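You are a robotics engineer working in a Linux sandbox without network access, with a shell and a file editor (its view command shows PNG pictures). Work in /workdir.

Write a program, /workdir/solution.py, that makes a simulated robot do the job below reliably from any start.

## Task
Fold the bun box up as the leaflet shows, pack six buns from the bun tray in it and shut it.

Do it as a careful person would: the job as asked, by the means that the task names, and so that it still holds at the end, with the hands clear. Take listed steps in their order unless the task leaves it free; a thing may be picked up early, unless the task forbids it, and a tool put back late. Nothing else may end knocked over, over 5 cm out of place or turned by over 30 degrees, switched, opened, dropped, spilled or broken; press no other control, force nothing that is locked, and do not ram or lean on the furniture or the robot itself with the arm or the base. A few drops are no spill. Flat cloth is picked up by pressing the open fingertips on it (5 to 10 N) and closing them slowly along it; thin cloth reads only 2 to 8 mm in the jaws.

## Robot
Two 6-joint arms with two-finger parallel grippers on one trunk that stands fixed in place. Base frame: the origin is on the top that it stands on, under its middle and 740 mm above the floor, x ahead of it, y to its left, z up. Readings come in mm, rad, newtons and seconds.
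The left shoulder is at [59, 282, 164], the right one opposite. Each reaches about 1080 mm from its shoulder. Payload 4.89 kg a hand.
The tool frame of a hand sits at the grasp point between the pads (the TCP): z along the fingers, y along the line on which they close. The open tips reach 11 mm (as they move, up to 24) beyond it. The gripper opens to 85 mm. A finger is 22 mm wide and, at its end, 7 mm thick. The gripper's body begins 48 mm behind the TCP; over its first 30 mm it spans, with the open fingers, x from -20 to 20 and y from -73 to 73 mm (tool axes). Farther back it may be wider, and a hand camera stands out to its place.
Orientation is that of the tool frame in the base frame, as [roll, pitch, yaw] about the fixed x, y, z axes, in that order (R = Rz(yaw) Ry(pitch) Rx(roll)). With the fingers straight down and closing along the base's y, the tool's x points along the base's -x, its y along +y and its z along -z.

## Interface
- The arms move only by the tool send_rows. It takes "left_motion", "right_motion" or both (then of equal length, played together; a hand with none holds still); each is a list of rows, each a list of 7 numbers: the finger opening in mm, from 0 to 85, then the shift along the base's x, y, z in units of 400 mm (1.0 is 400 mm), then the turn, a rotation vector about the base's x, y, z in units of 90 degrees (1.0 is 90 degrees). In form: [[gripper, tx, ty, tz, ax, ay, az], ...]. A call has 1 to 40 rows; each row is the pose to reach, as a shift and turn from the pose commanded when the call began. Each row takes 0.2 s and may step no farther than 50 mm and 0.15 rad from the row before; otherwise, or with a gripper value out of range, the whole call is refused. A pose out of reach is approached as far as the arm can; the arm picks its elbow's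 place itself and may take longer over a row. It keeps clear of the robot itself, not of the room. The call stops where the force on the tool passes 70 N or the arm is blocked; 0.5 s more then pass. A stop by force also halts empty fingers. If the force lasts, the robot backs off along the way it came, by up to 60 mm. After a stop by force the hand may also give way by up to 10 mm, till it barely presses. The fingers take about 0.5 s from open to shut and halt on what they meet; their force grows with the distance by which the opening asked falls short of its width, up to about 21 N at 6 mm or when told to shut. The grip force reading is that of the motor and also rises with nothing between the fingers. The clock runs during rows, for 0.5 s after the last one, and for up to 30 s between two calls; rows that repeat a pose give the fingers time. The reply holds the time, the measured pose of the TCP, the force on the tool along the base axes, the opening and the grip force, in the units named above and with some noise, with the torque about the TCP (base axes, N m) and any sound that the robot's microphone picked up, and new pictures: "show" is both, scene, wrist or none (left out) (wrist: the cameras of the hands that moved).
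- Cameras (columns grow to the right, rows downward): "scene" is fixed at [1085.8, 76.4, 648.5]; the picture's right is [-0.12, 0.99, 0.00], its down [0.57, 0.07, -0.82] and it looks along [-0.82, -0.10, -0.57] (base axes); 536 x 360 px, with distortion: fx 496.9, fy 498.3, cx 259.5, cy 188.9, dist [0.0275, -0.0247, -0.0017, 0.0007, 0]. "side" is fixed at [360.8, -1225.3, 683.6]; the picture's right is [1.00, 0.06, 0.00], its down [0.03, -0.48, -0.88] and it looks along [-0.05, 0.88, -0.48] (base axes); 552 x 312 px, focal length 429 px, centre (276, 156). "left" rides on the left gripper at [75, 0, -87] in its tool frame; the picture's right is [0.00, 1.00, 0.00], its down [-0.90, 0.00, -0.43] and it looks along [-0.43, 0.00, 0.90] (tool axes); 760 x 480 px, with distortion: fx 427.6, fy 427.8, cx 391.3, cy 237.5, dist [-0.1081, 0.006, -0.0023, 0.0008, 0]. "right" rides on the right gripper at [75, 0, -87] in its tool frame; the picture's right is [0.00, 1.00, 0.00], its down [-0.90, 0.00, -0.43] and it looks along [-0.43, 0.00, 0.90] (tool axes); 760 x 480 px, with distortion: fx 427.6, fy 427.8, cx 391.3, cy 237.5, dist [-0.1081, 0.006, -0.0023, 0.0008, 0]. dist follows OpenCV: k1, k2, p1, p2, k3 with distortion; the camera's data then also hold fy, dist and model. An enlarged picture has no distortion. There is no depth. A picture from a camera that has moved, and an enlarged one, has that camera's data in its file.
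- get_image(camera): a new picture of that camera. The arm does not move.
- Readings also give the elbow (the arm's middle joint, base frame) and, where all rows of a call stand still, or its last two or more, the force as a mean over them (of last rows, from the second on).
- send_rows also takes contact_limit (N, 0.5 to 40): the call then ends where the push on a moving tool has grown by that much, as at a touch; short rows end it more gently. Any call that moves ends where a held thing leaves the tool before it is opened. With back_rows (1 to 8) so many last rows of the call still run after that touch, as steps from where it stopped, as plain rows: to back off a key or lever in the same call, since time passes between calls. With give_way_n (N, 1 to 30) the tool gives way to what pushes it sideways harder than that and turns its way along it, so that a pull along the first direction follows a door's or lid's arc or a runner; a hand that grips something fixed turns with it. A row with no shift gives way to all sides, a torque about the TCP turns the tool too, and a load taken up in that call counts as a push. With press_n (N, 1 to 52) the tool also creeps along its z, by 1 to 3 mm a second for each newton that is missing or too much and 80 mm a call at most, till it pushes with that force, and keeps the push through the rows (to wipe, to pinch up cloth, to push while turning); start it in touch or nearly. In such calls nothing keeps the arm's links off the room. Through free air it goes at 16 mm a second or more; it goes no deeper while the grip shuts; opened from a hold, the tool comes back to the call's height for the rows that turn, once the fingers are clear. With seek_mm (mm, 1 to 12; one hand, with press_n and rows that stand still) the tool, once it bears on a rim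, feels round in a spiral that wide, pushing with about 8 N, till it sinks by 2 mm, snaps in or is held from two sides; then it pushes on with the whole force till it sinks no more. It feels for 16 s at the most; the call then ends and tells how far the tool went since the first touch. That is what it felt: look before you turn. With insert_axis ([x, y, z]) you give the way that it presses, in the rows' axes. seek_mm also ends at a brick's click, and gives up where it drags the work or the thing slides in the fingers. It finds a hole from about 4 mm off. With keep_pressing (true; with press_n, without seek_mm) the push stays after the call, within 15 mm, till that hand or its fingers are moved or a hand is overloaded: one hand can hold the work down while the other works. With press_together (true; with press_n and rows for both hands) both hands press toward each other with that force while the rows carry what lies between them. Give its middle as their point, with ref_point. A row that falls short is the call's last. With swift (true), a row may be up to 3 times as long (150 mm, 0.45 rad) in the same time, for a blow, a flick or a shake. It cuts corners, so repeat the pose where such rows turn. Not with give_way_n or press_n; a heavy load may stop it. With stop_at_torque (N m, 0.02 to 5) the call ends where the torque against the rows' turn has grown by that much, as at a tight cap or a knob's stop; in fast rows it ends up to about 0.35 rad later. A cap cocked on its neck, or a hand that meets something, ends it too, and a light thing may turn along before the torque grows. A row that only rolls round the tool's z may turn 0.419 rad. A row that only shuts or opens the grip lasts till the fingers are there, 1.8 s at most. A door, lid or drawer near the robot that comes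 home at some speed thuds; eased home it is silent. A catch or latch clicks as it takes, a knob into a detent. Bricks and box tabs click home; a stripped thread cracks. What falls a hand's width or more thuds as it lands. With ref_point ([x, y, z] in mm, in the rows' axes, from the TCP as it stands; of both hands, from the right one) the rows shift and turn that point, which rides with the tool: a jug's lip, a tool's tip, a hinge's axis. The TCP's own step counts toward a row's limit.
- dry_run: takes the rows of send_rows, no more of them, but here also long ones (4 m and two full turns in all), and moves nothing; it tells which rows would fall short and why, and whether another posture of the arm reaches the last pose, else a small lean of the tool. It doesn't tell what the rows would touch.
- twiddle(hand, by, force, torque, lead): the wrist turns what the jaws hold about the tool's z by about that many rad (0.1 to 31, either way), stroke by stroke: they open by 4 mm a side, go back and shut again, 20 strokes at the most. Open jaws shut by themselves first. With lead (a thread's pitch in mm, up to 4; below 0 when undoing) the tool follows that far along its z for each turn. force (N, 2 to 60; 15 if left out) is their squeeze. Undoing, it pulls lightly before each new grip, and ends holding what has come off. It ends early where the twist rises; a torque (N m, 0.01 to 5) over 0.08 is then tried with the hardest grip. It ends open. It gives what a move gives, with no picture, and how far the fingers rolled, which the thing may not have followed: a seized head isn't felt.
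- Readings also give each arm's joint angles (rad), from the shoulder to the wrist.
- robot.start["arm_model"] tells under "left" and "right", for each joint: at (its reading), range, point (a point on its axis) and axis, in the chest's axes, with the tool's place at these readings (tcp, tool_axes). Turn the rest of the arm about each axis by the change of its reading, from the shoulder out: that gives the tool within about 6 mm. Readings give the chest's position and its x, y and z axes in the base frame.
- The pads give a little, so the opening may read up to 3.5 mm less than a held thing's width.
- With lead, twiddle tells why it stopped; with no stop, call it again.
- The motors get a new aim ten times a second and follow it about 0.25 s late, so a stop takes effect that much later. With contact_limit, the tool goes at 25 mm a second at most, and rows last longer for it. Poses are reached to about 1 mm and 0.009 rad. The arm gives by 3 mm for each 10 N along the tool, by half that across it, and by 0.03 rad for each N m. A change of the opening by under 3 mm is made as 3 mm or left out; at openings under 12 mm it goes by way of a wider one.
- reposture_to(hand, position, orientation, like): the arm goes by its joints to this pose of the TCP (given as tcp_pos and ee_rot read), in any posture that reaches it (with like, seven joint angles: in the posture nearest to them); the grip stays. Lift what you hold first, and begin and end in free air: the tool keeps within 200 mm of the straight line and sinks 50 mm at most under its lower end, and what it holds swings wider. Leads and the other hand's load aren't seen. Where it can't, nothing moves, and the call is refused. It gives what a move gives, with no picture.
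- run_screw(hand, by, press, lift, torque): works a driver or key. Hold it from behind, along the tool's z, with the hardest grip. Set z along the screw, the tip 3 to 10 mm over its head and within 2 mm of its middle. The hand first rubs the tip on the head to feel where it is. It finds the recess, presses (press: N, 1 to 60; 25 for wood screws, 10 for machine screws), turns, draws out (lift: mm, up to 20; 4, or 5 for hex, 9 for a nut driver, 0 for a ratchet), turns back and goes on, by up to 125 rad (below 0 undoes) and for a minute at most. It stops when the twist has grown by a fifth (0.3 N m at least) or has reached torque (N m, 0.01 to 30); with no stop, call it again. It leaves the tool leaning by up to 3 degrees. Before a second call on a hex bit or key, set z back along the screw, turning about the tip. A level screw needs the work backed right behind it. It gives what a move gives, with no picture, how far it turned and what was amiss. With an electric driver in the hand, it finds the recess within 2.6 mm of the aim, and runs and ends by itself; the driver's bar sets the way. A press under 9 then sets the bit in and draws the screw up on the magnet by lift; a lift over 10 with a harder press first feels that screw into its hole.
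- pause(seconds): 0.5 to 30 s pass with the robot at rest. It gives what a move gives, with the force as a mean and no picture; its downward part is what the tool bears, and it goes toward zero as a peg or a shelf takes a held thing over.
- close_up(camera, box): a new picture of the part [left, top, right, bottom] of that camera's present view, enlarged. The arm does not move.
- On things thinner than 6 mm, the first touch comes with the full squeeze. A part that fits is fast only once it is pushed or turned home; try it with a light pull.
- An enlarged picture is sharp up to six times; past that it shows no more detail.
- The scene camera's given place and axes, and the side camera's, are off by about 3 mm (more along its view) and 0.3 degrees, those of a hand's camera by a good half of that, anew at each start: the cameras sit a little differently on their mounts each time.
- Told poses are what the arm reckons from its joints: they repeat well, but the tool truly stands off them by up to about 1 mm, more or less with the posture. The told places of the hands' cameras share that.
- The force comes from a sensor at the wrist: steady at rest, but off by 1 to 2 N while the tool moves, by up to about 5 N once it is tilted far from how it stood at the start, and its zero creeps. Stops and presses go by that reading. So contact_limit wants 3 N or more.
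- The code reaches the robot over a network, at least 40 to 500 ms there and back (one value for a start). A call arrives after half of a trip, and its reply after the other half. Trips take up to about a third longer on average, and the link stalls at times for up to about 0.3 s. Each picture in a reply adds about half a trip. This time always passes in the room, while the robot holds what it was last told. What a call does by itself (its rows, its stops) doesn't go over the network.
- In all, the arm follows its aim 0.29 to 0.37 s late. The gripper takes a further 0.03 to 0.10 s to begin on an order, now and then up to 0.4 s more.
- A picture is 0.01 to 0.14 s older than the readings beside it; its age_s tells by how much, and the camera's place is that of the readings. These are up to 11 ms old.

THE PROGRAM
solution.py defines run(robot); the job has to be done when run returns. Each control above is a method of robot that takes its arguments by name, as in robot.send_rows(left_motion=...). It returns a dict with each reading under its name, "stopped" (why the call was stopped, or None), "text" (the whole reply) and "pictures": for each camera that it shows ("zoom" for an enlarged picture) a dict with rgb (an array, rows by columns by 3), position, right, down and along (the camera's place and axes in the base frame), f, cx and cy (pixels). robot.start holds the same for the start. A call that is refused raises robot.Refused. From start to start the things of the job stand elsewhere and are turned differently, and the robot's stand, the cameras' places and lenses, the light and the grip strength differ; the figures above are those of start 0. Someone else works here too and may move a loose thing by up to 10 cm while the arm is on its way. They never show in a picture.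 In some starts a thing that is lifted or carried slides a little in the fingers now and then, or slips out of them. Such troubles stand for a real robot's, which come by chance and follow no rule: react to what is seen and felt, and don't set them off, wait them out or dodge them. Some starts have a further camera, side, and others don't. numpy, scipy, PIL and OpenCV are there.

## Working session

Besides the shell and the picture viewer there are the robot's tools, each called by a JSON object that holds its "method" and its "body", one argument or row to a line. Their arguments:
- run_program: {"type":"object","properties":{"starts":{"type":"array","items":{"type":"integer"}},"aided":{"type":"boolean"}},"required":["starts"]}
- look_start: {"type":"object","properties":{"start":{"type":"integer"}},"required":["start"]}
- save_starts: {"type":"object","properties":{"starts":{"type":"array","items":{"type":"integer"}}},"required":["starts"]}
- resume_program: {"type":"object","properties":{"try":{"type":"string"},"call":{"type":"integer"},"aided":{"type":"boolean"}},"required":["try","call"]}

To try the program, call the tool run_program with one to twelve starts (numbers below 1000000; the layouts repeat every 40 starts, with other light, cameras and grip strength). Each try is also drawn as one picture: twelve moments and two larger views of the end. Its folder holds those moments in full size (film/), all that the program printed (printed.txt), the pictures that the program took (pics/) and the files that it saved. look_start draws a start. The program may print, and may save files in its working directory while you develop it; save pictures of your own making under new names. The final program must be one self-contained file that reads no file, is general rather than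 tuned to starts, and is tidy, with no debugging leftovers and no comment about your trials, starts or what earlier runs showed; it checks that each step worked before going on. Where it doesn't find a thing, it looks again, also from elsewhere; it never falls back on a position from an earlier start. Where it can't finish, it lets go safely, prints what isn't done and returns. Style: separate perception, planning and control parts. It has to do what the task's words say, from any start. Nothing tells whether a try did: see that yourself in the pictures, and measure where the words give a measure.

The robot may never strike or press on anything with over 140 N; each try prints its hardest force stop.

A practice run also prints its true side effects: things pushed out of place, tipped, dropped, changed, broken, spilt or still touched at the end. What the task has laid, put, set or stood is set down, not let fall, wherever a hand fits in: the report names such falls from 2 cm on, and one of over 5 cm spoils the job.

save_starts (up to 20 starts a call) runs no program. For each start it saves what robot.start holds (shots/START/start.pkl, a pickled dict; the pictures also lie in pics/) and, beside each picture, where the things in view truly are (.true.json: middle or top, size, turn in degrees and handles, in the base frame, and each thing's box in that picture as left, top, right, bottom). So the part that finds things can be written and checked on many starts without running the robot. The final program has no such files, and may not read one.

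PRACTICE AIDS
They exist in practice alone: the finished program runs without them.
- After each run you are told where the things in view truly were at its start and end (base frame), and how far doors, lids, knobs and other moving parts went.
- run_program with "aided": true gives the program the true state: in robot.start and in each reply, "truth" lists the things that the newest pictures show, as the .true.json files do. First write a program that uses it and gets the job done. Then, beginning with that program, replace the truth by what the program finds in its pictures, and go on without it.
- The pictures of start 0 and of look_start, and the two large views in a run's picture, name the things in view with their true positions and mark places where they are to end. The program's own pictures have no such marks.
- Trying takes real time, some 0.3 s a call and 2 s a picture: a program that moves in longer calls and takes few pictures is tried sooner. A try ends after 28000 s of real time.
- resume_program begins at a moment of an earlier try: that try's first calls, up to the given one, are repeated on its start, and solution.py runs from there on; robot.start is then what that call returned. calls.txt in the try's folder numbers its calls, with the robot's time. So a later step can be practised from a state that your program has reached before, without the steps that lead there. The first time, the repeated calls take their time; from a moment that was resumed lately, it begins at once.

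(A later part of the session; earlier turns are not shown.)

```bash
cd /workdir && ./lg 064_start347 537 735 | grep -v -E "STATE|travel|BUNS" | cut -c1-210
```

```text
537 look63 fit [323.4 -50.2 150.4] share 0.93 sd 2.6 ERR [-0.6 0.8 -0.6] tilt 0 0.3s {r wing: 86.4,lid flap: 50.9,lid: 6.5,wall top: 83.2,r be: 85.9,l wing: 92.5,r side: 89.7,back wall: 34.7}
537 PLAN lid left cost 105 lean 0 (array([-10.1,135.9,59.8]),38) [323.8 -50.4 150.5]
546 look64 fit [322.5 -49.2 150.4] share 0.97 sd 2.1 ERR [-1.5 1.8 -0.6] tilt 0 1.0s {lid flap: 50.9,lid: 6.5,r wing: 86.4,l wing: 92.5,back wall: 34.7,r be: 85.9,l be: 85.1,r side: 89.7}
548 lower l 7 [-0.1 170.7 143.9] F [0.3,-0.2,0.6] g 85.2 0.0 
549 lay_lid l 40 [0.1 -80.3 104.4] F [-0.1,-0.4,0.5] g 85.2 0.0 
550 shut r 12 [-10.7 136.2 150.5] F [1.2,-0.4,1.2] g 0.0 16.9 
551 lower r 6 [-11. 136. 59.6] F [1.4,-0.9,0.6] g 0.0 16.9 
552 back_up r 4 [-9.8 96. 59.2] F [-0.1,-1.9,0.3] g 0.0 16.3 
553 back_up r 6 [-9.6 83.3 59.7] F [1.1,0.1,1.1] g 0.0 17.1 
554 back_up l 3 [-0.4 -88.2 104.3] F [-0.4,-0.7,-0.3] g 85.2 0.0 
555 back_up r 4 [-9.8 75.1 59.7] F [1.2,-1.6,0.6] g 0.0 17.0 
556 back_up l 3 [-0.8 -96.7 105.1] F [-0.3,-1.0,-0.2] g 85.2 0.0 
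557 straddle l 30 [-0.6 -43. 93.1] F [0.6,-0.1,-0.5] g 66.3 0.1 
558 straddle l 10 [-0.6 -43.6 81.5] F [-0.2,-0.8,0.3] g 66.3 0.0 
559 straddle l 8 [0. -52.2 76.5] F [-0.3,-1.0,-0.1] g 85.2 0.1 
560 straddle l 3 [-0.2 -52.6 70.4] F [0.1,-0.2,0.3] g 85.2 0.0 
561 straddle l 3 [-0.5 -53.2 65.1] F [-0.5,-0.3,0.0] g 85.2 0.1 
562 straddle l 1 [-0.6 -53.3 65.5] F [-0.3,-0.1,0.2] g 85.2 0.1 
564 press_lid l 5 [-0.1 -53.5 79.2] F [0.1,-0.2,-0.3] g 85.2 0.0 
565 shut r 5 [-9.4 110.9 59.4] F [1.3,0.2,0.2] g 0.0 16.5 
566 lift r 5 [-8.7 110.9 150.1] F [1.1,-0.5,0.2] g 0.0 16.6 
567 lift l 5 [-0.1 -53.7 174.8] F [-0.2,0.0,-1.0] g 85.2 0.2 
570 look65 fit [322.5 -48.7 150.5] share 0.70 sd 2.5 ERR [-1.5 2.3 -0.5] tilt 0 0.4s {lid: 5.7,wall top: 83.2,l wing: 91.2,lid flap: 51.1,r wing: 86.4,back wall: 28.6,l be: 84.0,inner wall: 95.9}
570 look65 fit [322.4 -49. 150.5] share 0.75 sd 2.4 ERR [-1.6 2. -0.5] tilt 0 0.4s {lid: 5.7,wall top: 83.2,l wing: 91.2,lid flap: 51.1,r wing: 86.4,back wall: 28.6,l be: 84.0,inner wall: 95.9}
570 look65 fit [328.8 -52.6 150.5] share 0.61 sd 2.9 ERR [4.8 -1.6 -0.5] tilt 0 0.4s {lid: 5.7,wall top: 83.2,l wing: 91.2,lid flap: 51.1,r wing: 86.4,back wall: 28.6,l be: 84.0,inner wall: 95.9}
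570 look65 fit [321.9 -48.8 150.5] share 0.70 sd 3.4 ERR [-2.1 2.2 -0.5] tilt 0 0.4s {lid: 5.7,wall top: 83.2,l wing: 91.2,lid flap: 51.1,r wing: 86.4,back wall: 28.6,l be: 84.0,inner wall: 95.9}
570 look65 fit [322.7 -49.1 150.5] share 0.88 sd 2.4 ERR [-1.3 1.9 -0.5] tilt 0 0.4s {lid: 5.7,wall top: 83.2,l wing: 91.2,lid flap: 51.1,r wing: 86.4,back wall: 28.6,l be: 84.0,inner wall: 95.9}
570 Trying again: the lid has not stayed shut.
571 grip l 3 [-0.3 -53.4 174.8] F [-0.4,-0.3,-0.8] g 85.2 0.0 
574 look66 fit [322.4 -48.8 150.5] share 0.70 sd 2.5 ERR [-1.6 2.2 -0.5] tilt 0 0.4s {lid: 5.7,wall top: 83.2,l wing: 91.2,lid flap: 51.1,r wing: 86.4,back wall: 28.6,l be: 84.0,inner wall: 95.9}
574 look66 fit [322.3 -49. 150.4] share 0.75 sd 2.4 ERR [-1.7 2. -0.6] tilt 0 0.4s {lid: 5.7,wall top: 83.2,l wing: 91.2,lid flap: 51.1,r wing: 86.4,back wall: 28.6,l be: 84.0,inner wall: 95.9}
574 look66 fit [328.8 -52.6 150.5] share 0.60 sd 3.0 ERR [4.8 -1.6 -0.5] tilt 0 0.2s {lid: 5.7,wall top: 83.2,l wing: 91.2,lid flap: 51.1,r wing: 86.4,back wall: 28.6,l be: 84.0,inner wall: 95.9}
574 look66 fit [321.9 -48.8 150.5] share 0.69 sd 3.4 ERR [-2.1 2.2 -0.5] tilt 0 0.2s {lid: 5.7,wall top: 83.2,l wing: 91.2,lid flap: 51.1,r wing: 86.4,back wall: 28.6,l be: 84.0,inner wall: 95.9}
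574 look66 fit [322.6 -49. 150.5] share 0.88 sd 2.3 ERR [-1.4 2. -0.5] tilt 0 0.2s {lid: 5.7,wall top: 83.2,l wing: 91.2,lid flap: 51.1,r wing: 86.4,back wall: 28.6,l be: 84.0,inner wall: 95.9}
574 PLANNED 1 True cost 128 1s
574 PLAN lid left cost 128 lean 0 (array([-10.1,135.9,59.8]),38) [322.6 -49. 150.5]
581 look67 fit [322.6 -49. 150.3] share 0.76 sd 2.3 ERR [-1.4 2. -0.7] tilt 0 0.3s {lid flap: 51.1,lid: 5.7,r wing: 86.4,l wing: 91.2,back wall: 28.6,r be: 85.9,l be: 84.0,r side: 89.7}
583 lower l 8 [-0.2 174.8 139.6] F [-0.3,-0.2,0.2] g 85.2 0.1 
584 lay_lid l 40 [0.4 -81. 104.8] F [0.0,-0.7,0.1] g 85.2 0.1 
585 shut r 12 [-10.3 136.8 150.6] F [1.5,-0.2,0.9] g 0.0 17.2 
586 lower r 6 [-10.8 135.3 59.8] F [2.0,-0.6,1.7] g 0.0 16.8 
587 back_up r 4 [-10.1 95.9 59.3] F [1.2,-0.1,0.5] g 0.0 17.4 
588 back_up r 6 [-10.1 83.3 59.1] F [1.2,-0.5,0.1] g 0.0 17.0 
589 back_up l 3 [0.3 -88.3 104.7] F [-0.8,-0.6,-0.1] g 85.2 0.1 
590 back_up r 4 [-10. 75.3 59.1] F [1.8,-0.1,1.0] g 0.0 17.1 
591 back_up l 3 [-0.1 -96.5 104.6] F [-0.1,-0.2,-0.3] g 85.2 0.0 
592 straddle l 30 [-0.3 -42.6 93.4] F [0.7,-0.4,-0.2] g 66.3 0.0 
593 straddle l 10 [0.4 -43.5 80.9] F [0.5,-0.7,0.5] g 66.3 0.1 
594 straddle l 8 [-0.4 -52.2 76.7] F [-0.4,-0.6,0.1] g 85.2 0.1 
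595 straddle l 3 [0.4 -53.2 70.] F [-0.2,-0.7,0.0] g 85.2 0.1 
596 straddle l 3 [-0.1 -53.4 65.8] F [-0.2,-0.3,0.5] g 85.2 0.0 
597 straddle l 1 [-0.1 -53.4 65.6] F [0.0,-0.6,0.2] g 85.2 0.1 
599 press_lid l 5 [0.1 -53.4 79.5] F [0.1,-0.5,-0.8] g 85.2 0.0 
600 shut r 5 [-9.9 111.2 59.2] F [1.2,0.2,0.3] g 0.0 17.1 
601 lift r 5 [-9.7 111.4 149.4] F [0.7,0.4,0.0] g 0.0 16.5 
602 lift l 5 [0.5 -53.2 174.9] F [0.2,-0.5,-0.7] g 85.2 0.1 
605 look68 fit [322.2 -48.5 150.5] share 0.71 sd 2.5 ERR [-1.8 2.5 -0.5] tilt 0 0.4s {lid: 5.7,wall top: 83.2,l wing: 91.2,lid flap: 51.1,r wing: 86.4,back wall: 28.5,l be: 84.0,inner wall: 95.9}
605 look68 fit [322.1 -48.8 150.4] share 0.76 sd 2.3 ERR [-1.9 2.2 -0.6] tilt 0 0.5s {lid: 5.7,wall top: 83.2,l wing: 91.2,lid flap: 51.1,r wing: 86.4,back wall: 28.5,l be: 84.0,inner wall: 95.9}
605 look68 fit [329.1 -52.8 150.5] share 0.61 sd 3.0 ERR [5.1 -1.8 -0.5] tilt 0 0.4s {lid: 5.7,wall top: 83.2,l wing: 91.2,lid flap: 51.1,r wing: 86.4,back wall: 28.5,l be: 84.0,inner wall: 95.9}
605 look68 fit [321.5 -48.6 150.5] share 0.69 sd 3.3 ERR [-2.5 2.4 -0.5] tilt 0 0.4s {lid: 5.7,wall top: 83.2,l wing: 91.2,lid flap: 51.1,r wing: 86.4,back wall: 28.5,l be: 84.0,inner wall: 95.9}
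605 look68 fit [322.3 -48.7 150.5] share 0.88 sd 2.3 ERR [-1.7 2.3 -0.5] tilt 0 0.4s {lid: 5.7,wall top: 83.2,l wing: 91.2,lid flap: 51.1,r wing: 86.4,back wall: 28.5,l be: 84.0,inner wall: 95.9}
605 Trying again: the lid has not stayed shut.
606 grip l 3 [-0.3 -53. 174.9] F [0.2,-0.3,-0.8] g 85.2 0.1 
609 look69 fit [322.3 -48.6 150.5] share 0.71 sd 2.5 ERR [-1.7 2.4 -0.5] tilt 0 0.3s {lid: 5.7,wall top: 83.2,l wing: 91.2,lid flap: 51.1,r wing: 86.4,back wall: 28.5,l be: 84.0,inner wall: 95.9}
609 look69 fit [322.1 -48.9 150.4] share 0.76 sd 2.4 ERR [-1.9 2.1 -0.6] tilt 0 0.2s {lid: 5.7,wall top: 83.2,l wing: 91.2,lid flap: 51.1,r wing: 86.4,back wall: 28.5,l be: 84.0,inner wall: 95.9}
609 look69 fit [328.4 -52.5 150.5] share 0.61 sd 3.0 ERR [4.4 -1.5 -0.5] tilt 0 0.3s {lid: 5.7,wall top: 83.2,l wing: 91.2,lid flap: 51.1,r wing: 86.4,back wall: 28.5,l be: 84.0,inner wall: 95.9}
609 look69 fit [321.8 -48.8 150.5] share 0.69 sd 3.3 ERR [-2.2 2.2 -0.5] tilt 0 0.2s {lid: 5.7,wall top: 83.2,l wing: 91.2,lid flap: 51.1,r wing: 86.4,back wall: 28.5,l be: 84.0,inner wall: 95.9}
609 look69 fit [322.7 -49.1 150.5] share 0.88 sd 2.4 ERR [-1.3 1.9 -0.5] tilt 0 0.3s {lid: 5.7,wall top: 83.2,l wing: 91.2,lid flap: 51.1,r wing: 86.4,back wall: 28.5,l be: 84.0,inner wall: 95.9}
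609 PLANNED 1 True cost 158 1s
609 PLAN lid left cost 158 lean 0 (array([-10.1,135.9,59.8]),38) [322.7 -49.1 150.5]
616 look70 fit [322.6 -49. 150.3] share 0.76 sd 2.3 ERR [-1.4 2. -0.7] tilt 0 0.4s {lid flap: 51.1,lid: 5.7,r wing: 86.4,l wing: 91.2,back wall: 28.5,r be: 85.9,l be: 84.0,r side: 89.7}
618 lower l 8 [0.1 174.8 139.9] F [0.0,-0.2,0.1] g 85.2 0.1 
619 lay_lid l 40 [-0.1 -80.9 104.5] F [0.1,-0.4,0.2] g 85.2 0.0 
620 shut r 12 [-10. 136. 150.3] F [1.8,-0.1,0.9] g 0.0 17.5 
621 lower r 6 [-10.7 135.9 59.9] F [2.0,-1.0,1.2] g 0.0 17.7 
622 back_up r 4 [-10. 95.5 59.6] F [1.2,-1.0,0.7] g 0.0 16.8 
623 back_up r 6 [-10.2 83.5 59.3] F [1.7,-0.2,0.9] g 0.0 17.5 
624 back_up l 3 [-0.1 -88. 104.5] F [0.5,-1.1,-0.5] g 85.2 0.1 
625 back_up r 4 [-10.2 75.5 59.3] F [1.5,-0.6,0.5] g 0.0 16.7 
626 back_up l 3 [-0.3 -95.9 104.4] F [-0.1,-1.1,-0.3] g 85.2 0.1 
627 straddle l 30 [-0.2 -42. 93.2] F [0.6,-0.1,-0.4] g 66.3 0.1 
628 straddle l 10 [-0.7 -43.9 81.1] F [0.2,-0.6,0.2] g 66.3 0.1 
629 straddle l 8 [-0.4 -52.3 76.1] F [0.4,-0.7,0.3] g 85.2 0.1 
630 straddle l 3 [-0. -52.7 69.8] F [0.3,-0.6,0.2] g 85.2 0.0 
631 straddle l 3 [-0.6 -53.4 65.3] F [0.0,-0.3,0.1] g 85.2 0.1 
632 straddle l 1 [-0.6 -53.4 65.1] F [0.2,0.0,0.1] g 85.2 0.0 
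634 press_lid l 5 [-0.2 -53.3 79.5] F [0.2,-0.4,-0.6] g 85.2 0.0 
635 shut r 5 [-9.7 110.8 59.] F [1.6,0.0,0.5] g 0.0 16.6 
636 lift r 5 [-10.1 111.2 149.2] F [1.7,0.0,0.9] g 0.0 17.4 
637 lift l 5 [-0.2 -53.2 174.7] F [0.3,-0.4,-0.8] g 85.2 0.1 
640 look71 fit [322.3 -48.6 150.5] share 0.71 sd 2.5 ERR [-1.7 2.4 -0.5] tilt 0 0.4s {lid: 5.6,wall top: 83.2,l wing: 91.2,lid flap: 51.1,r wing: 86.4,back wall: 28.4,l be: 84.0,inner wall: 95.9}
640 look71 fit [322.1 -48.8 150.4] share 0.76 sd 2.3 ERR [-1.9 2.2 -0.6] tilt 0 0.4s {lid: 5.6,wall top: 83.2,l wing: 91.2,lid flap: 51.1,r wing: 86.4,back wall: 28.4,l be: 84.0,inner wall: 95.9}
640 look71 fit [328.9 -52.7 150.5] share 0.61 sd 3.0 ERR [4.9 -1.7 -0.5] tilt 0 0.4s {lid: 5.6,wall top: 83.2,l wing: 91.2,lid flap: 51.1,r wing: 86.4,back wall: 28.4,l be: 84.0,inner wall: 95.9}
640 look71 fit [321.9 -48.8 150.5] share 0.70 sd 3.3 ERR [-2.1 2.2 -0.5] tilt 0 0.4s {lid: 5.6,wall top: 83.2,l wing: 91.2,lid flap: 51.1,r wing: 86.4,back wall: 28.4,l be: 84.0,inner wall: 95.9}
640 look71 fit [322.4 -48.7 150.5] share 0.88 sd 2.3 ERR [-1.6 2.3 -0.5] tilt 0 0.4s {lid: 5.6,wall top: 83.2,l wing: 91.2,lid flap: 51.1,r wing: 86.4,back wall: 28.4,l be: 84.0,inner wall: 95.9}
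640 Trying again: the lid has not stayed shut.
641 grip l 3 [-1. -53.1 174.7] F [0.3,-0.1,-1.1] g 85.2 0.0 
644 look72 fit [322.4 -48.8 150.5] share 0.71 sd 2.6 ERR [-1.6 2.2 -0.5] tilt 0 0.4s {lid: 5.6,wall top: 83.2,l wing: 91.2,lid flap: 51.1,r wing: 86.4,back wall: 28.4,l be: 84.0,inner wall: 95.9}
644 look72 fit [322.1 -48.9 150.4] share 0.75 sd 2.4 ERR [-1.9 2.1 -0.6] tilt 0 0.4s {lid: 5.6,wall top: 83.2,l wing: 91.2,lid flap: 51.1,r wing: 86.4,back wall: 28.4,l be: 84.0,inner wall: 95.9}
644 look72 fit [328.5 -52.5 150.5] share 0.61 sd 3.0 ERR [4.5 -1.5 -0.5] tilt 0 0.3s {lid: 5.6,wall top: 83.2,l wing: 91.2,lid flap: 51.1,r wing: 86.4,back wall: 28.4,l be: 84.0,inner wall: 95.9}
644 look72 fit [321.7 -48.8 150.5] share 0.70 sd 3.3 ERR [-2.3 2.2 -0.5] tilt 0 0.3s {lid: 5.6,wall top: 83.2,l wing: 91.2,lid flap: 51.1,r wing: 86.4,back wall: 28.4,l be: 84.0,inner wall: 95.9}
644 look72 fit [322.5 -48.9 150.5] share 0.88 sd 2.3 ERR [-1.5 2.1 -0.5] tilt 0 0.3s {lid: 5.6,wall top: 83.2,l wing: 91.2,lid flap: 51.1,r wing: 86.4,back wall: 28.4,l be: 84.0,inner wall: 95.9}
644 PLANNED 1 True cost 172 2s
644 CARRY left Pinch 0 [322.5 -48.9 150.5] [322.5 -48.9 205.5]
651 look73 fit [323. -52.5 150.5] share 0.92 sd 2.3 ERR [-1. -1.5 -0.5] tilt 0 0.4s {l side: 89.6,l fe: 89.6,l be: 84.0,wall top: 83.2,inner wall: 95.9,front wall: 89.5,l wing: 91.2,back wall: 28.4}
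652 lower l 5 [-98.4 -0. 59.9] F [0.1,-0.2,0.3] g 35.7 0.2 
653 grip l 3 [-98.4 0.1 59.9] F [0.8,-0.4,0.4] g 3.3 16.2 
654 carry l 12 [-55.3 -83.8 60.] F [0.2,-1.2,-0.2] g 3.3 16.1 
655 grip l 3 [-55.2 -83.6 59.9] F [0.2,-0.6,-0.1] g 36.0 0.1 
656 lift l 4 [-54.9 -83.6 124.8] F [0.1,-0.3,-0.4] g 36.0 0.1 
659 look74 fit [320.7 -47.4 204.6] share 0.92 sd 2.3 ERR [-0.3 -1.4 -0.4] tilt 0 0.3s {l side: 89.6,l be: 84.1,l fe: 89.6,wall top: 83.2,inner wall: 95.9,front wall: 89.5,l wing: 91.2,back wall: 28.7}
659 PLAN lid left cost 172 lean 0 (array([0. ,137.1,61.8]),30) [322.5 -48.9 205.5]
668 look75 fit [323.7 -46.2 204.8] share 0.88 sd 3.0 ERR [2.7 -0.2 -0.2] tilt 0 0.8s {lid flap: 51.1,lid: 5.7,r wing: 86.4,l wing: 91.2,back wall: 28.7,r be: 85.9,l be: 84.1,r side: 89.7}
670 lower l 8 [0.3 173.7 141.4] F [0.3,-0.9,0.2] g 85.2 0.0 
671 lay_lid l 40 [0.4 -80.9 104.8] F [0.1,-0.4,0.2] g 85.2 0.0 
672 shut r 12 [3.5 136.7 150.7] F [2.4,-0.4,0.3] g 0.0 17.1 
673 lower r 6 [0.3 137.2 61.7] F [1.5,-0.1,1.3] g 0.0 17.4 
674 back_up r 4 [-0. 97.4 61.8] F [1.4,-0.1,0.5] g 0.0 17.2 
675 back_up r 6 [-0.1 84.1 61.5] F [1.8,-0.5,0.9] g 0.0 16.9 
676 back_up l 3 [0.4 -88.4 104.9] F [0.8,-0.5,0.5] g 85.2 0.1 
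677 back_up r 4 [-0.1 76.8 61.4] F [2.8,-0.5,0.7] g 0.0 16.9 
678 back_up l 3 [0.5 -95.8 104.7] F [0.3,-0.6,0.4] g 85.2 0.0 
679 straddle l 30 [-0. -41.8 93.1] F [-0.1,0.1,0.5] g 66.3 0.0 
680 straddle l 10 [-0.1 -44. 81.1] F [0.4,0.0,1.1] g 66.3 0.1 
681 straddle l 8 [-0.4 -52.1 76.3] F [0.7,-0.3,0.2] g 85.2 0.1 
682 straddle l 3 [0.3 -52.4 70.5] F [0.7,-0.3,0.2] g 85.2 0.1 
683 straddle l 3 [0.1 -52.8 65.2] F [0.4,0.0,0.4] g 85.2 0.1 
684 straddle l 1 [0.2 -52.8 65.2] F [0.6,-0.2,0.3] g 85.2 0.1 
686 press_lid l 5 [0.3 -53.4 79.] F [0.5,-0.3,-0.6] g 85.2 0.1 
687 shut r 5 [-0.2 112.4 61.7] F [1.1,0.7,1.0] g 0.0 17.0 
688 lift r 5 [0.1 112.6 149.8] F [1.3,-0.5,0.6] g 0.0 16.9 
689 lift l 5 [0.2 -53.2 174.7] F [0.3,-0.7,-0.6] g 85.2 0.1 
692 look76 fit [321.7 -45.3 204.6] share 0.62 sd 2.8 ERR [0.7 0.7 -0.4] tilt 0 0.3s {lid: 5.7,wall top: 83.2,lid flap: 51.1,l wing: 91.2,r wing: 86.4,back wall: 28.4,l be: 84.0,inner wall: 95.9}
692 look76 fit [321.7 -45.5 204.6] share 0.71 sd 2.4 ERR [0.7 0.5 -0.4] tilt 0 0.3s {lid: 5.7,wall top: 83.2,lid flap: 51.1,l wing: 91.2,r wing: 86.4,back wall: 28.4,l be: 84.0,inner wall: 95.9}
692 look76 fit [322.9 -45.1 204.7] share 0.56 sd 3.4 ERR [1.9 0.9 -0.3] tilt 0 0.4s {lid: 5.7,wall top: 83.2,lid flap: 51.1,l wing: 91.2,r wing: 86.4,back wall: 28.4,l be: 84.0,inner wall: 95.9}
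692 look76 fit [322.9 -45.1 204.7] share 0.57 sd 3.4 ERR [1.9 0.9 -0.3] tilt 0 0.4s {lid: 5.7,wall top: 83.2,lid flap: 51.1,l wing: 91.2,r wing: 86.4,back wall: 28.4,l be: 84.0,inner wall: 95.9}
692 look76 fit [322.1 -45.4 204.8] share 0.94 sd 2.6 ERR [1.1 0.6 -0.2] tilt 0 0.4s {lid: 5.7,wall top: 83.2,lid flap: 51.1,l wing: 91.2,r wing: 86.4,back wall: 28.4,l be: 84.0,inner wall: 95.9}
692 Trying again: the lid has not stayed shut.
693 grip l 3 [-1.1 -51.7 174.5] F [0.3,-0.6,-0.5] g 85.2 0.1 
696 look77 fit [321.7 -45.3 204.6] share 0.62 sd 2.7 ERR [0.7 0.7 -0.4] tilt 0 0.3s {lid: 5.7,wall top: 83.2,lid flap: 51.1,l wing: 91.2,r wing: 86.4,back wall: 28.4,l be: 84.0,inner wall: 95.9}
696 look77 fit [321.7 -45.5 204.6] share 0.71 sd 2.4 ERR [0.7 0.5 -0.4] tilt 0 0.4s {lid: 5.7,wall top: 83.2,lid flap: 51.1,l wing: 91.2,r wing: 86.4,back wall: 28.4,l be: 84.0,inner wall: 95.9}
696 look77 fit [322.9 -45.2 204.7] share 0.57 sd 3.4 ERR [1.9 0.8 -0.3] tilt 0 0.3s {lid: 5.7,wall top: 83.2,lid flap: 51.1,l wing: 91.2,r wing: 86.4,back wall: 28.4,l be: 84.0,inner wall: 95.9}
696 look77 fit [322.8 -45.2 204.7] share 0.58 sd 3.4 ERR [1.8 0.8 -0.3] tilt 0 0.4s {lid: 5.7,wall top: 83.2,lid flap: 51.1,l wing: 91.2,r wing: 86.4,back wall: 28.4,l be: 84.0,inner wall: 95.9}
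696 look77 fit [321.9 -45.5 204.7] share 0.93 sd 2.6 ERR [0.9 0.5 -0.3] tilt 0 0.4s {lid: 5.7,wall top: 83.2,lid flap: 51.1,l wing: 91.2,r wing: 86.4,back wall: 28.4,l be: 84.0,inner wall: 95.9}
696 PLANNED 1 True cost 51 0s
696 PLAN lid left cost 51 lean 0 (array([0. ,137.1,61.8]),30) [321.9 -45.5 204.7]
703 look78 fit [323.2 -46.2 204.7] share 0.94 sd 3.3 ERR [2.2 -0.2 -0.3] tilt 0 0.3s {lid flap: 51.1,lid: 5.7,l wing: 91.2,r wing: 86.4,back wall: 28.4,l be: 84.0,r be: 85.9,l side: 89.6}
705 lower l 9 [-0.3 203.9 107.4] F [0.3,-0.2,0.4] g 85.2 0.0 
706 lay_lid l 40 [0. 0.9 183.4] F [0.6,-1.1,0.4] g 85.2 0.0 
707 lay_lid l 17 [-0.3 -81.4 105.2] F [-0.1,-0.8,1.6] g 85.2 0.1 
708 shut r 14 [1. 136.2 150.3] F [1.4,-0.4,-0.1] g 0.0 16.6 
709 lower r 6 [-0.2 137.6 61.2] F [1.6,0.6,0.5] g 0.0 16.7 
710 back_up r 4 [0.2 97.5 62.2] F [2.1,0.0,0.5] g 0.0 17.1 
711 back_up r 6 [-0.2 84. 62.] F [1.8,-0.4,1.0] g 0.0 16.4 
712 back_up l 3 [0.3 -88.8 105.3] F [0.7,-1.7,0.9] g 85.2 0.1 
713 back_up r 4 [-0.1 76.7 61.9] F [2.2,-0.4,0.5] g 0.0 17.2 
714 back_up l 3 [-0.1 -96.3 105.1] F [0.8,-1.4,0.9] g 85.2 0.0 
715 straddle l 30 [-0.4 -43.4 94.] F [-1.2,4.2,1.5] O[4,-4,0] g 67.5 2.7 
716 straddle l 10 [-0.3 -43.9 83.9] F [-1.6,2.9,6.3] O[4,-3,0] g 67.2 5.2 
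717 straddle l 8 [-0.4 -51.6 77.3] F [0.4,-3.2,2.7] g 85.2 1.0 
718 straddle l 3 [0.2 -53. 71.2] F [2.0,-1.7,3.1] g 85.2 1.1 
719 straddle l 3 [-0.5 -53.7 66.2] F [-0.1,-1.4,2.5] g 85.2 1.1 
720 straddle l 1 [-0.4 -53.7 66.1] F [0.7,-1.4,2.3] g 85.2 0.9 
722 press_lid l 5 [-0.2 -54.4 79.5] F [0.5,-0.5,-0.3] g 84.9 0.1 
723 shut r 5 [0.1 112.2 62.] F [1.5,0.7,0.6] g 0.0 16.9 
724 lift r 5 [0.3 112.4 150.8] F [1.5,0.9,0.6] g 0.0 17.3 
725 lift l 5 [-0.4 -54.3 174.9] F [0.4,-0.4,-0.4] g 84.9 0.0 
728 look79 fit [314.8 -31. 204.5] share 0.97 sd 2.4 ERR [0.8 -0. -0.5] tilt 0 0.3s {wall top: 83.2,lid: 93.1,back wall: 87.5,lid flap: 86.6,inner wall: 95.9,l be: 89.4,front wall: 89.5,r be: 89.4,l fe: 89.6}
728 look79 fit [315.2 -31.1 204.4] share 0.94 sd 1.9 ERR [1.2 -0.1 -0.6] tilt 0 0.3s {wall top: 83.2,lid: 93.1,back wall: 87.5,lid flap: 86.6,inner wall: 95.9,l be: 89.4,front wall: 89.5,r be: 89.4,l fe: 89.6}
728 look79 fit [310. -32.9 204.3] share 0.73 sd 8.6 ERR [-4. -1.9 -0.7] tilt 0 0.3s {wall top: 83.2,lid: 93.1,back wall: 87.5,lid flap: 86.6,inner wall: 95.9,l be: 89.4,front wall: 89.5,r be: 89.4,l fe: 89.6}
728 look79 fit [315.6 -29.6 204.6] share 0.66 sd 3.0 ERR [1.6 1.4 -0.4] tilt 0 0.2s {wall top: 83.2,lid: 93.1,back wall: 87.5,lid flap: 86.6,inner wall: 95.9,l be: 89.4,front wall: 89.5,r be: 89.4,l fe: 89.6}
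728 look79 fit [314.2 -30. 204.5] share 0.72 sd 2.9 ERR [0.2 1. -0.5] tilt 0 0.3s {wall top: 83.2,lid: 93.1,back wall: 87.5,lid flap: 86.6,inner wall: 95.9,l be: 89.4,front wall: 89.5,r be: 89.4,l fe: 89.6}
729 grip l 3 [-1.5 -36.9 174.8] F [0.3,-0.2,-0.4] g 84.9 0.1 
735 END
```

```bash
cd /workdir && ./lg 064_start345 232 295 | grep -v -E "STATE|travel|BUNS" | cut -c1-230; ./lg 064_start332 408 436 | grep -v -E "STATE" | cut -c1-200
```

```text
232 swing l 28 [70. 204.7 44.2] F [-0.7,0.1,2.3] O[-3,-4,28] g 0.0 11.3 
234 swing l 8 [97.5 204.9 78.9] F [-0.2,-0.1,-0.5] O[-2,-2,27] g 0.0 17.0 
235 lift l 5 [97.2 205. 174.4] F [0.0,-0.1,-0.2] O[-2,-2,28] g 0.0 17.1 
236 lift r 5 [-49.9 170.1 114.5] F [0.5,0.6,0.2] g 0.0 17.1 
239 look26 fit [232.2 -4.2 366.1] share 0.91 sd 2.0 ERR [-0.8 -1.2 0.1] tilt 0 0.3s {l be: 87.1,r wing: 92.5,r be: 87.3,l side: 90.2}
239 look26 fit [233. -3.9 366.] share 0.80 sd 2.0 ERR [-0. -0.9 0.] tilt 0 0.2s {l be: 87.1,r wing: 92.5,r be: 87.3,l side: 90.2}
239 rather 0.89
239 PLAN left wing left cost 63 lean 18 (array([59.8,220. ,24.9]),24) [230.3 -2.6 366.6]
248 look27 fit [233.5 -2.8 366.1] share 0.92 sd 2.0 ERR [0.5 0.2 0.1] tilt 0 0.5s {r wing: 92.5,r be: 87.3,l be: 87.1,r side: 90.2}
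249 lower r 6 [59.8 220.4 34.7] F [0.6,0.2,-0.2] g 0.0 17.3 
250 press r 5 [59.8 220.6 28.2] F [-4.5,-6.8,27.1] g 0.0 11.2 
252 lower l 8 [-157.7 219.8 29.9] F [0.3,-0.3,-0.6] O[-4,-7,27] g 0.0 17.5 
253 feel_table l 7 [-157.9 218.6 24.4] F [0.1,0.0,-0.8] O[-4,-6,27] g 0.0 17.2 r7: TOUCH 
254 bear_on_edge l 10 [-148.7 219.3 24.2] F [-0.1,-0.5,-1.8] O[-3,-3,26] g 0.0 16.9 r9: TOUCH 
255 bear_on_edge l 16 [-151.9 219.4 24.2] F [-0.2,0.3,-0.6] O[-4,-4,28] g 0.0 16.9 
256 bear_on_edge l 5 [-147.6 219. 24.4] F [-7.8,-1.2,0.2] O[-3,-4,28] g 0.0 11.1 
257 swing l 28 [-68.8 218.9 43.6] F [0.0,0.0,-0.5] O[-1,-2,27] g 0.0 16.7 
259 swing l 8 [-97.4 219.3 79.2] F [-0.4,0.3,-1.0] O[-1,-2,27] g 0.0 17.0 
260 lift l 5 [-96.6 219.5 175.] F [-0.4,0.8,-0.9] O[-1,-2,27] g 0.0 16.7 
261 lift r 5 [59.6 219.9 114.3] F [0.6,0.1,-0.2] g 0.0 16.7 
264 look28 fit [233.4 -1.7 366.] share 0.84 sd 1.9 ERR [-0.6 1.3 0.] tilt 0 0.4s {r wing: 92.5,r be: 87.2,l be: 87.0,r side: 90.2}
264 look28 fit [233.6 -1.8 366.] share 0.93 sd 1.9 ERR [-0.4 1.2 0.] tilt 0 0.3s {r wing: 92.5,r be: 87.2,l be: 87.0,r side: 90.2}
264 rather -0.52
264 Trying again: the left wing has not stayed.
265 lift r 3 [59. 219.3 129.9] F [0.4,-0.5,-0.4] g 0.0 17.5 
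268 look29 fit [234.3 -1.7 365.9] share 0.93 sd 2.0 ERR [0.3 1.3 -0.1] tilt 0 0.5s {r wing: 92.5,r be: 87.2,l be: 87.0,r side: 90.2}
268 PLANNED 6 True cost 322 9s
268 PLAN left wing left cost 63 lean 18 (array([50. ,210.2,24.9]),24) [234.3 -1.7 365.9]
277 look30 fit [232.8 -2.6 365.9] share 0.94 sd 2.0 ERR [-1.2 0.4 -0.1] tilt 0 0.4s {r wing: 92.5,r be: 87.2,l be: 87.0,r side: 90.2}
278 lower r 6 [49.6 210.6 33.8] F [0.5,0.1,0.4] g 0.0 16.9 
279 press r 5 [50. 210.4 24.6] F [-3.1,-5.7,28.1] g 0.0 17.1 
281 lower l 8 [-157.9 219.6 31.] F [0.2,0.5,-0.7] O[-3,-5,28] g 0.0 17.1 
282 feel_table l 8 [-157.6 219.7 24.4] F [-0.1,0.2,-0.2] O[-3,-6,28] g 0.0 16.6 r8: TOUCH 
283 bear_on_edge l 10 [-147.7 218.9 24.3] F [-0.6,0.3,-0.7] O[-2,-5,28] g 0.0 17.0 r10: TOUCH 
284 bear_on_edge l 16 [-150.2 219.8 24.7] F [0.2,0.1,-0.8] O[-1,-4,27] g 0.0 16.7 
285 bear_on_edge l 5 [-146.8 219.6 24.3] F [-6.8,-1.4,-0.8] O[-1,-3,27] g 0.0 11.4 
286 swing l 28 [-68. 219.4 44.3] F [-1.8,0.8,2.2] O[0,-3,27] g 0.0 17.7 
288 swing l 8 [-95.1 219.5 78.9] F [0.3,0.2,-1.1] O[0,-3,27] g 0.0 16.6 
289 lift l 5 [-96.1 220.3 175.] F [-0.2,-0.1,-1.6] O[0,-2,27] g 0.0 17.0 
290 lift r 5 [49.8 210. 112.4] F [0.4,-0.3,0.4] g 0.0 16.9 
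293 look31 fit [232.9 -2.3 365.7] share 0.92 sd 2.0 ERR [-0.1 0.7 -0.3] tilt 0 0.5s {r wing: 92.4,l wing: 91.7,r be: 87.2,l be: 87.0,r side: 90.2}
293 look31 fit [232.8 -2.4 365.7] share 0.83 sd 2.0 ERR [-0.2 0.6 -0.3] tilt 0 0.4s {r wing: 92.4,l wing: 91.7,r be: 87.2,l be: 87.0,r side: 90.2}
293 rather 0.96
293 PLAN flap left cost 93 lean 18 (array([33.5,171.5,26.5]),12) [234.3 -1.7 365.9]
410 look46 fit [359.3 -104.6 122.5] share 0.92 sd 1.9 ERR [2.3 0.4 -0.5] tilt 0 1.0s {l be: 86.3,l side: 89.7,r wing: 92.4,lid flap: 53.2,l wing: 94.1,back wall: 44.2,l fe: 89.6,wall top: 84.5}
411 lower l 5 [-58.7 31.7 49.8] F [0.1,0.2,0.2] g 47.5 1.6 
412 ease_down l 13 [-57.7 31.8 33.4] F [-0.5,-0.2,0.3] g 47.5 0.9 
413 grip l 3 [-57.7 31.9 33.3] F [-0.1,0.4,0.0] g 57.2 0.1 
414 lift l 5 [-57.1 31.7 129.4] F [-0.1,0.7,-0.8] g 57.2 0.1 
414 PLAN bun left cost 142 lean 0 None [357.7 -104.6 123.]
416 travel l 9 [170.9 -95.8 125.] F [-0.6,-0.6,0.1] g 70.5 0.0 
417 BUNS 3 of 6 [([347.0,89.0],2.2),([237.0,149.0],4.1),([405.0,197.0],6.0)]
418 lower l 5 [169.5 -93.5 58.8] F [-0.5,-0.1,-0.3] g 70.5 0.1 
419 ease_down l 13 [170. -93.4 46.9] F [-0.6,0.0,0.3] g 70.5 0.2 r8: TOUCH 
419 Trying again: a finger came down on something.
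420 grip l 3 [170. -93.4 47.] F [-0.7,0.0,0.2] g 82.4 0.1 
421 lift l 4 [169.8 -93.5 130.] F [0.7,0.0,-0.4] g 82.4 0.1 
424 look48 fit [358.9 -105.2 122.7] share 0.95 sd 2.2 ERR [1.9 -0.2 -0.3] tilt 0 0.7s {r wing: 92.4,lid flap: 53.2,r fe: 89.6,lid: 8.9,r side: 89.9,wall top: 84.5,front wall: 89.5}
426 travel r 10 [23.9 38.2 240.2] F [-0.7,0.0,-0.7] g 85.3 0.1 
429 look49 fit [358.6 -105.2 122.6] share 0.96 sd 1.9 ERR [1.6 -0.2 -0.4] tilt 0 0.5s {r fe: 89.6,r side: 89.9,lid flap: 53.2,r wing: 92.4,wall top: 84.5,lid: 8.9,front wall: 89.5}
429 BUNS 3 of 18 [([299.0,97.0],3.2),([363.0,-169.0],1.0),([433.0,115.0],2.2)]
431 travel l 9 [177. -83.9 240.2] F [-0.5,0.9,0.2] g 85.3 0.0 
433 travel r 6 [-120.8 41.8 219.7] F [-0.1,-0.2,-0.6] g 85.3 0.2 
436 BUNS 5 of 18 [([299.0,97.0],3.2),([237.0,149.0],4.1),([319.0,175.0],2.0),([405.0,201.0],2.0),([431.0,117.0],1.0)]
436 PLANNED 3 True cost 231 2s
436 PLAN bun left cost 16 lean 0 None [358.6 -105.2 122.6]
```

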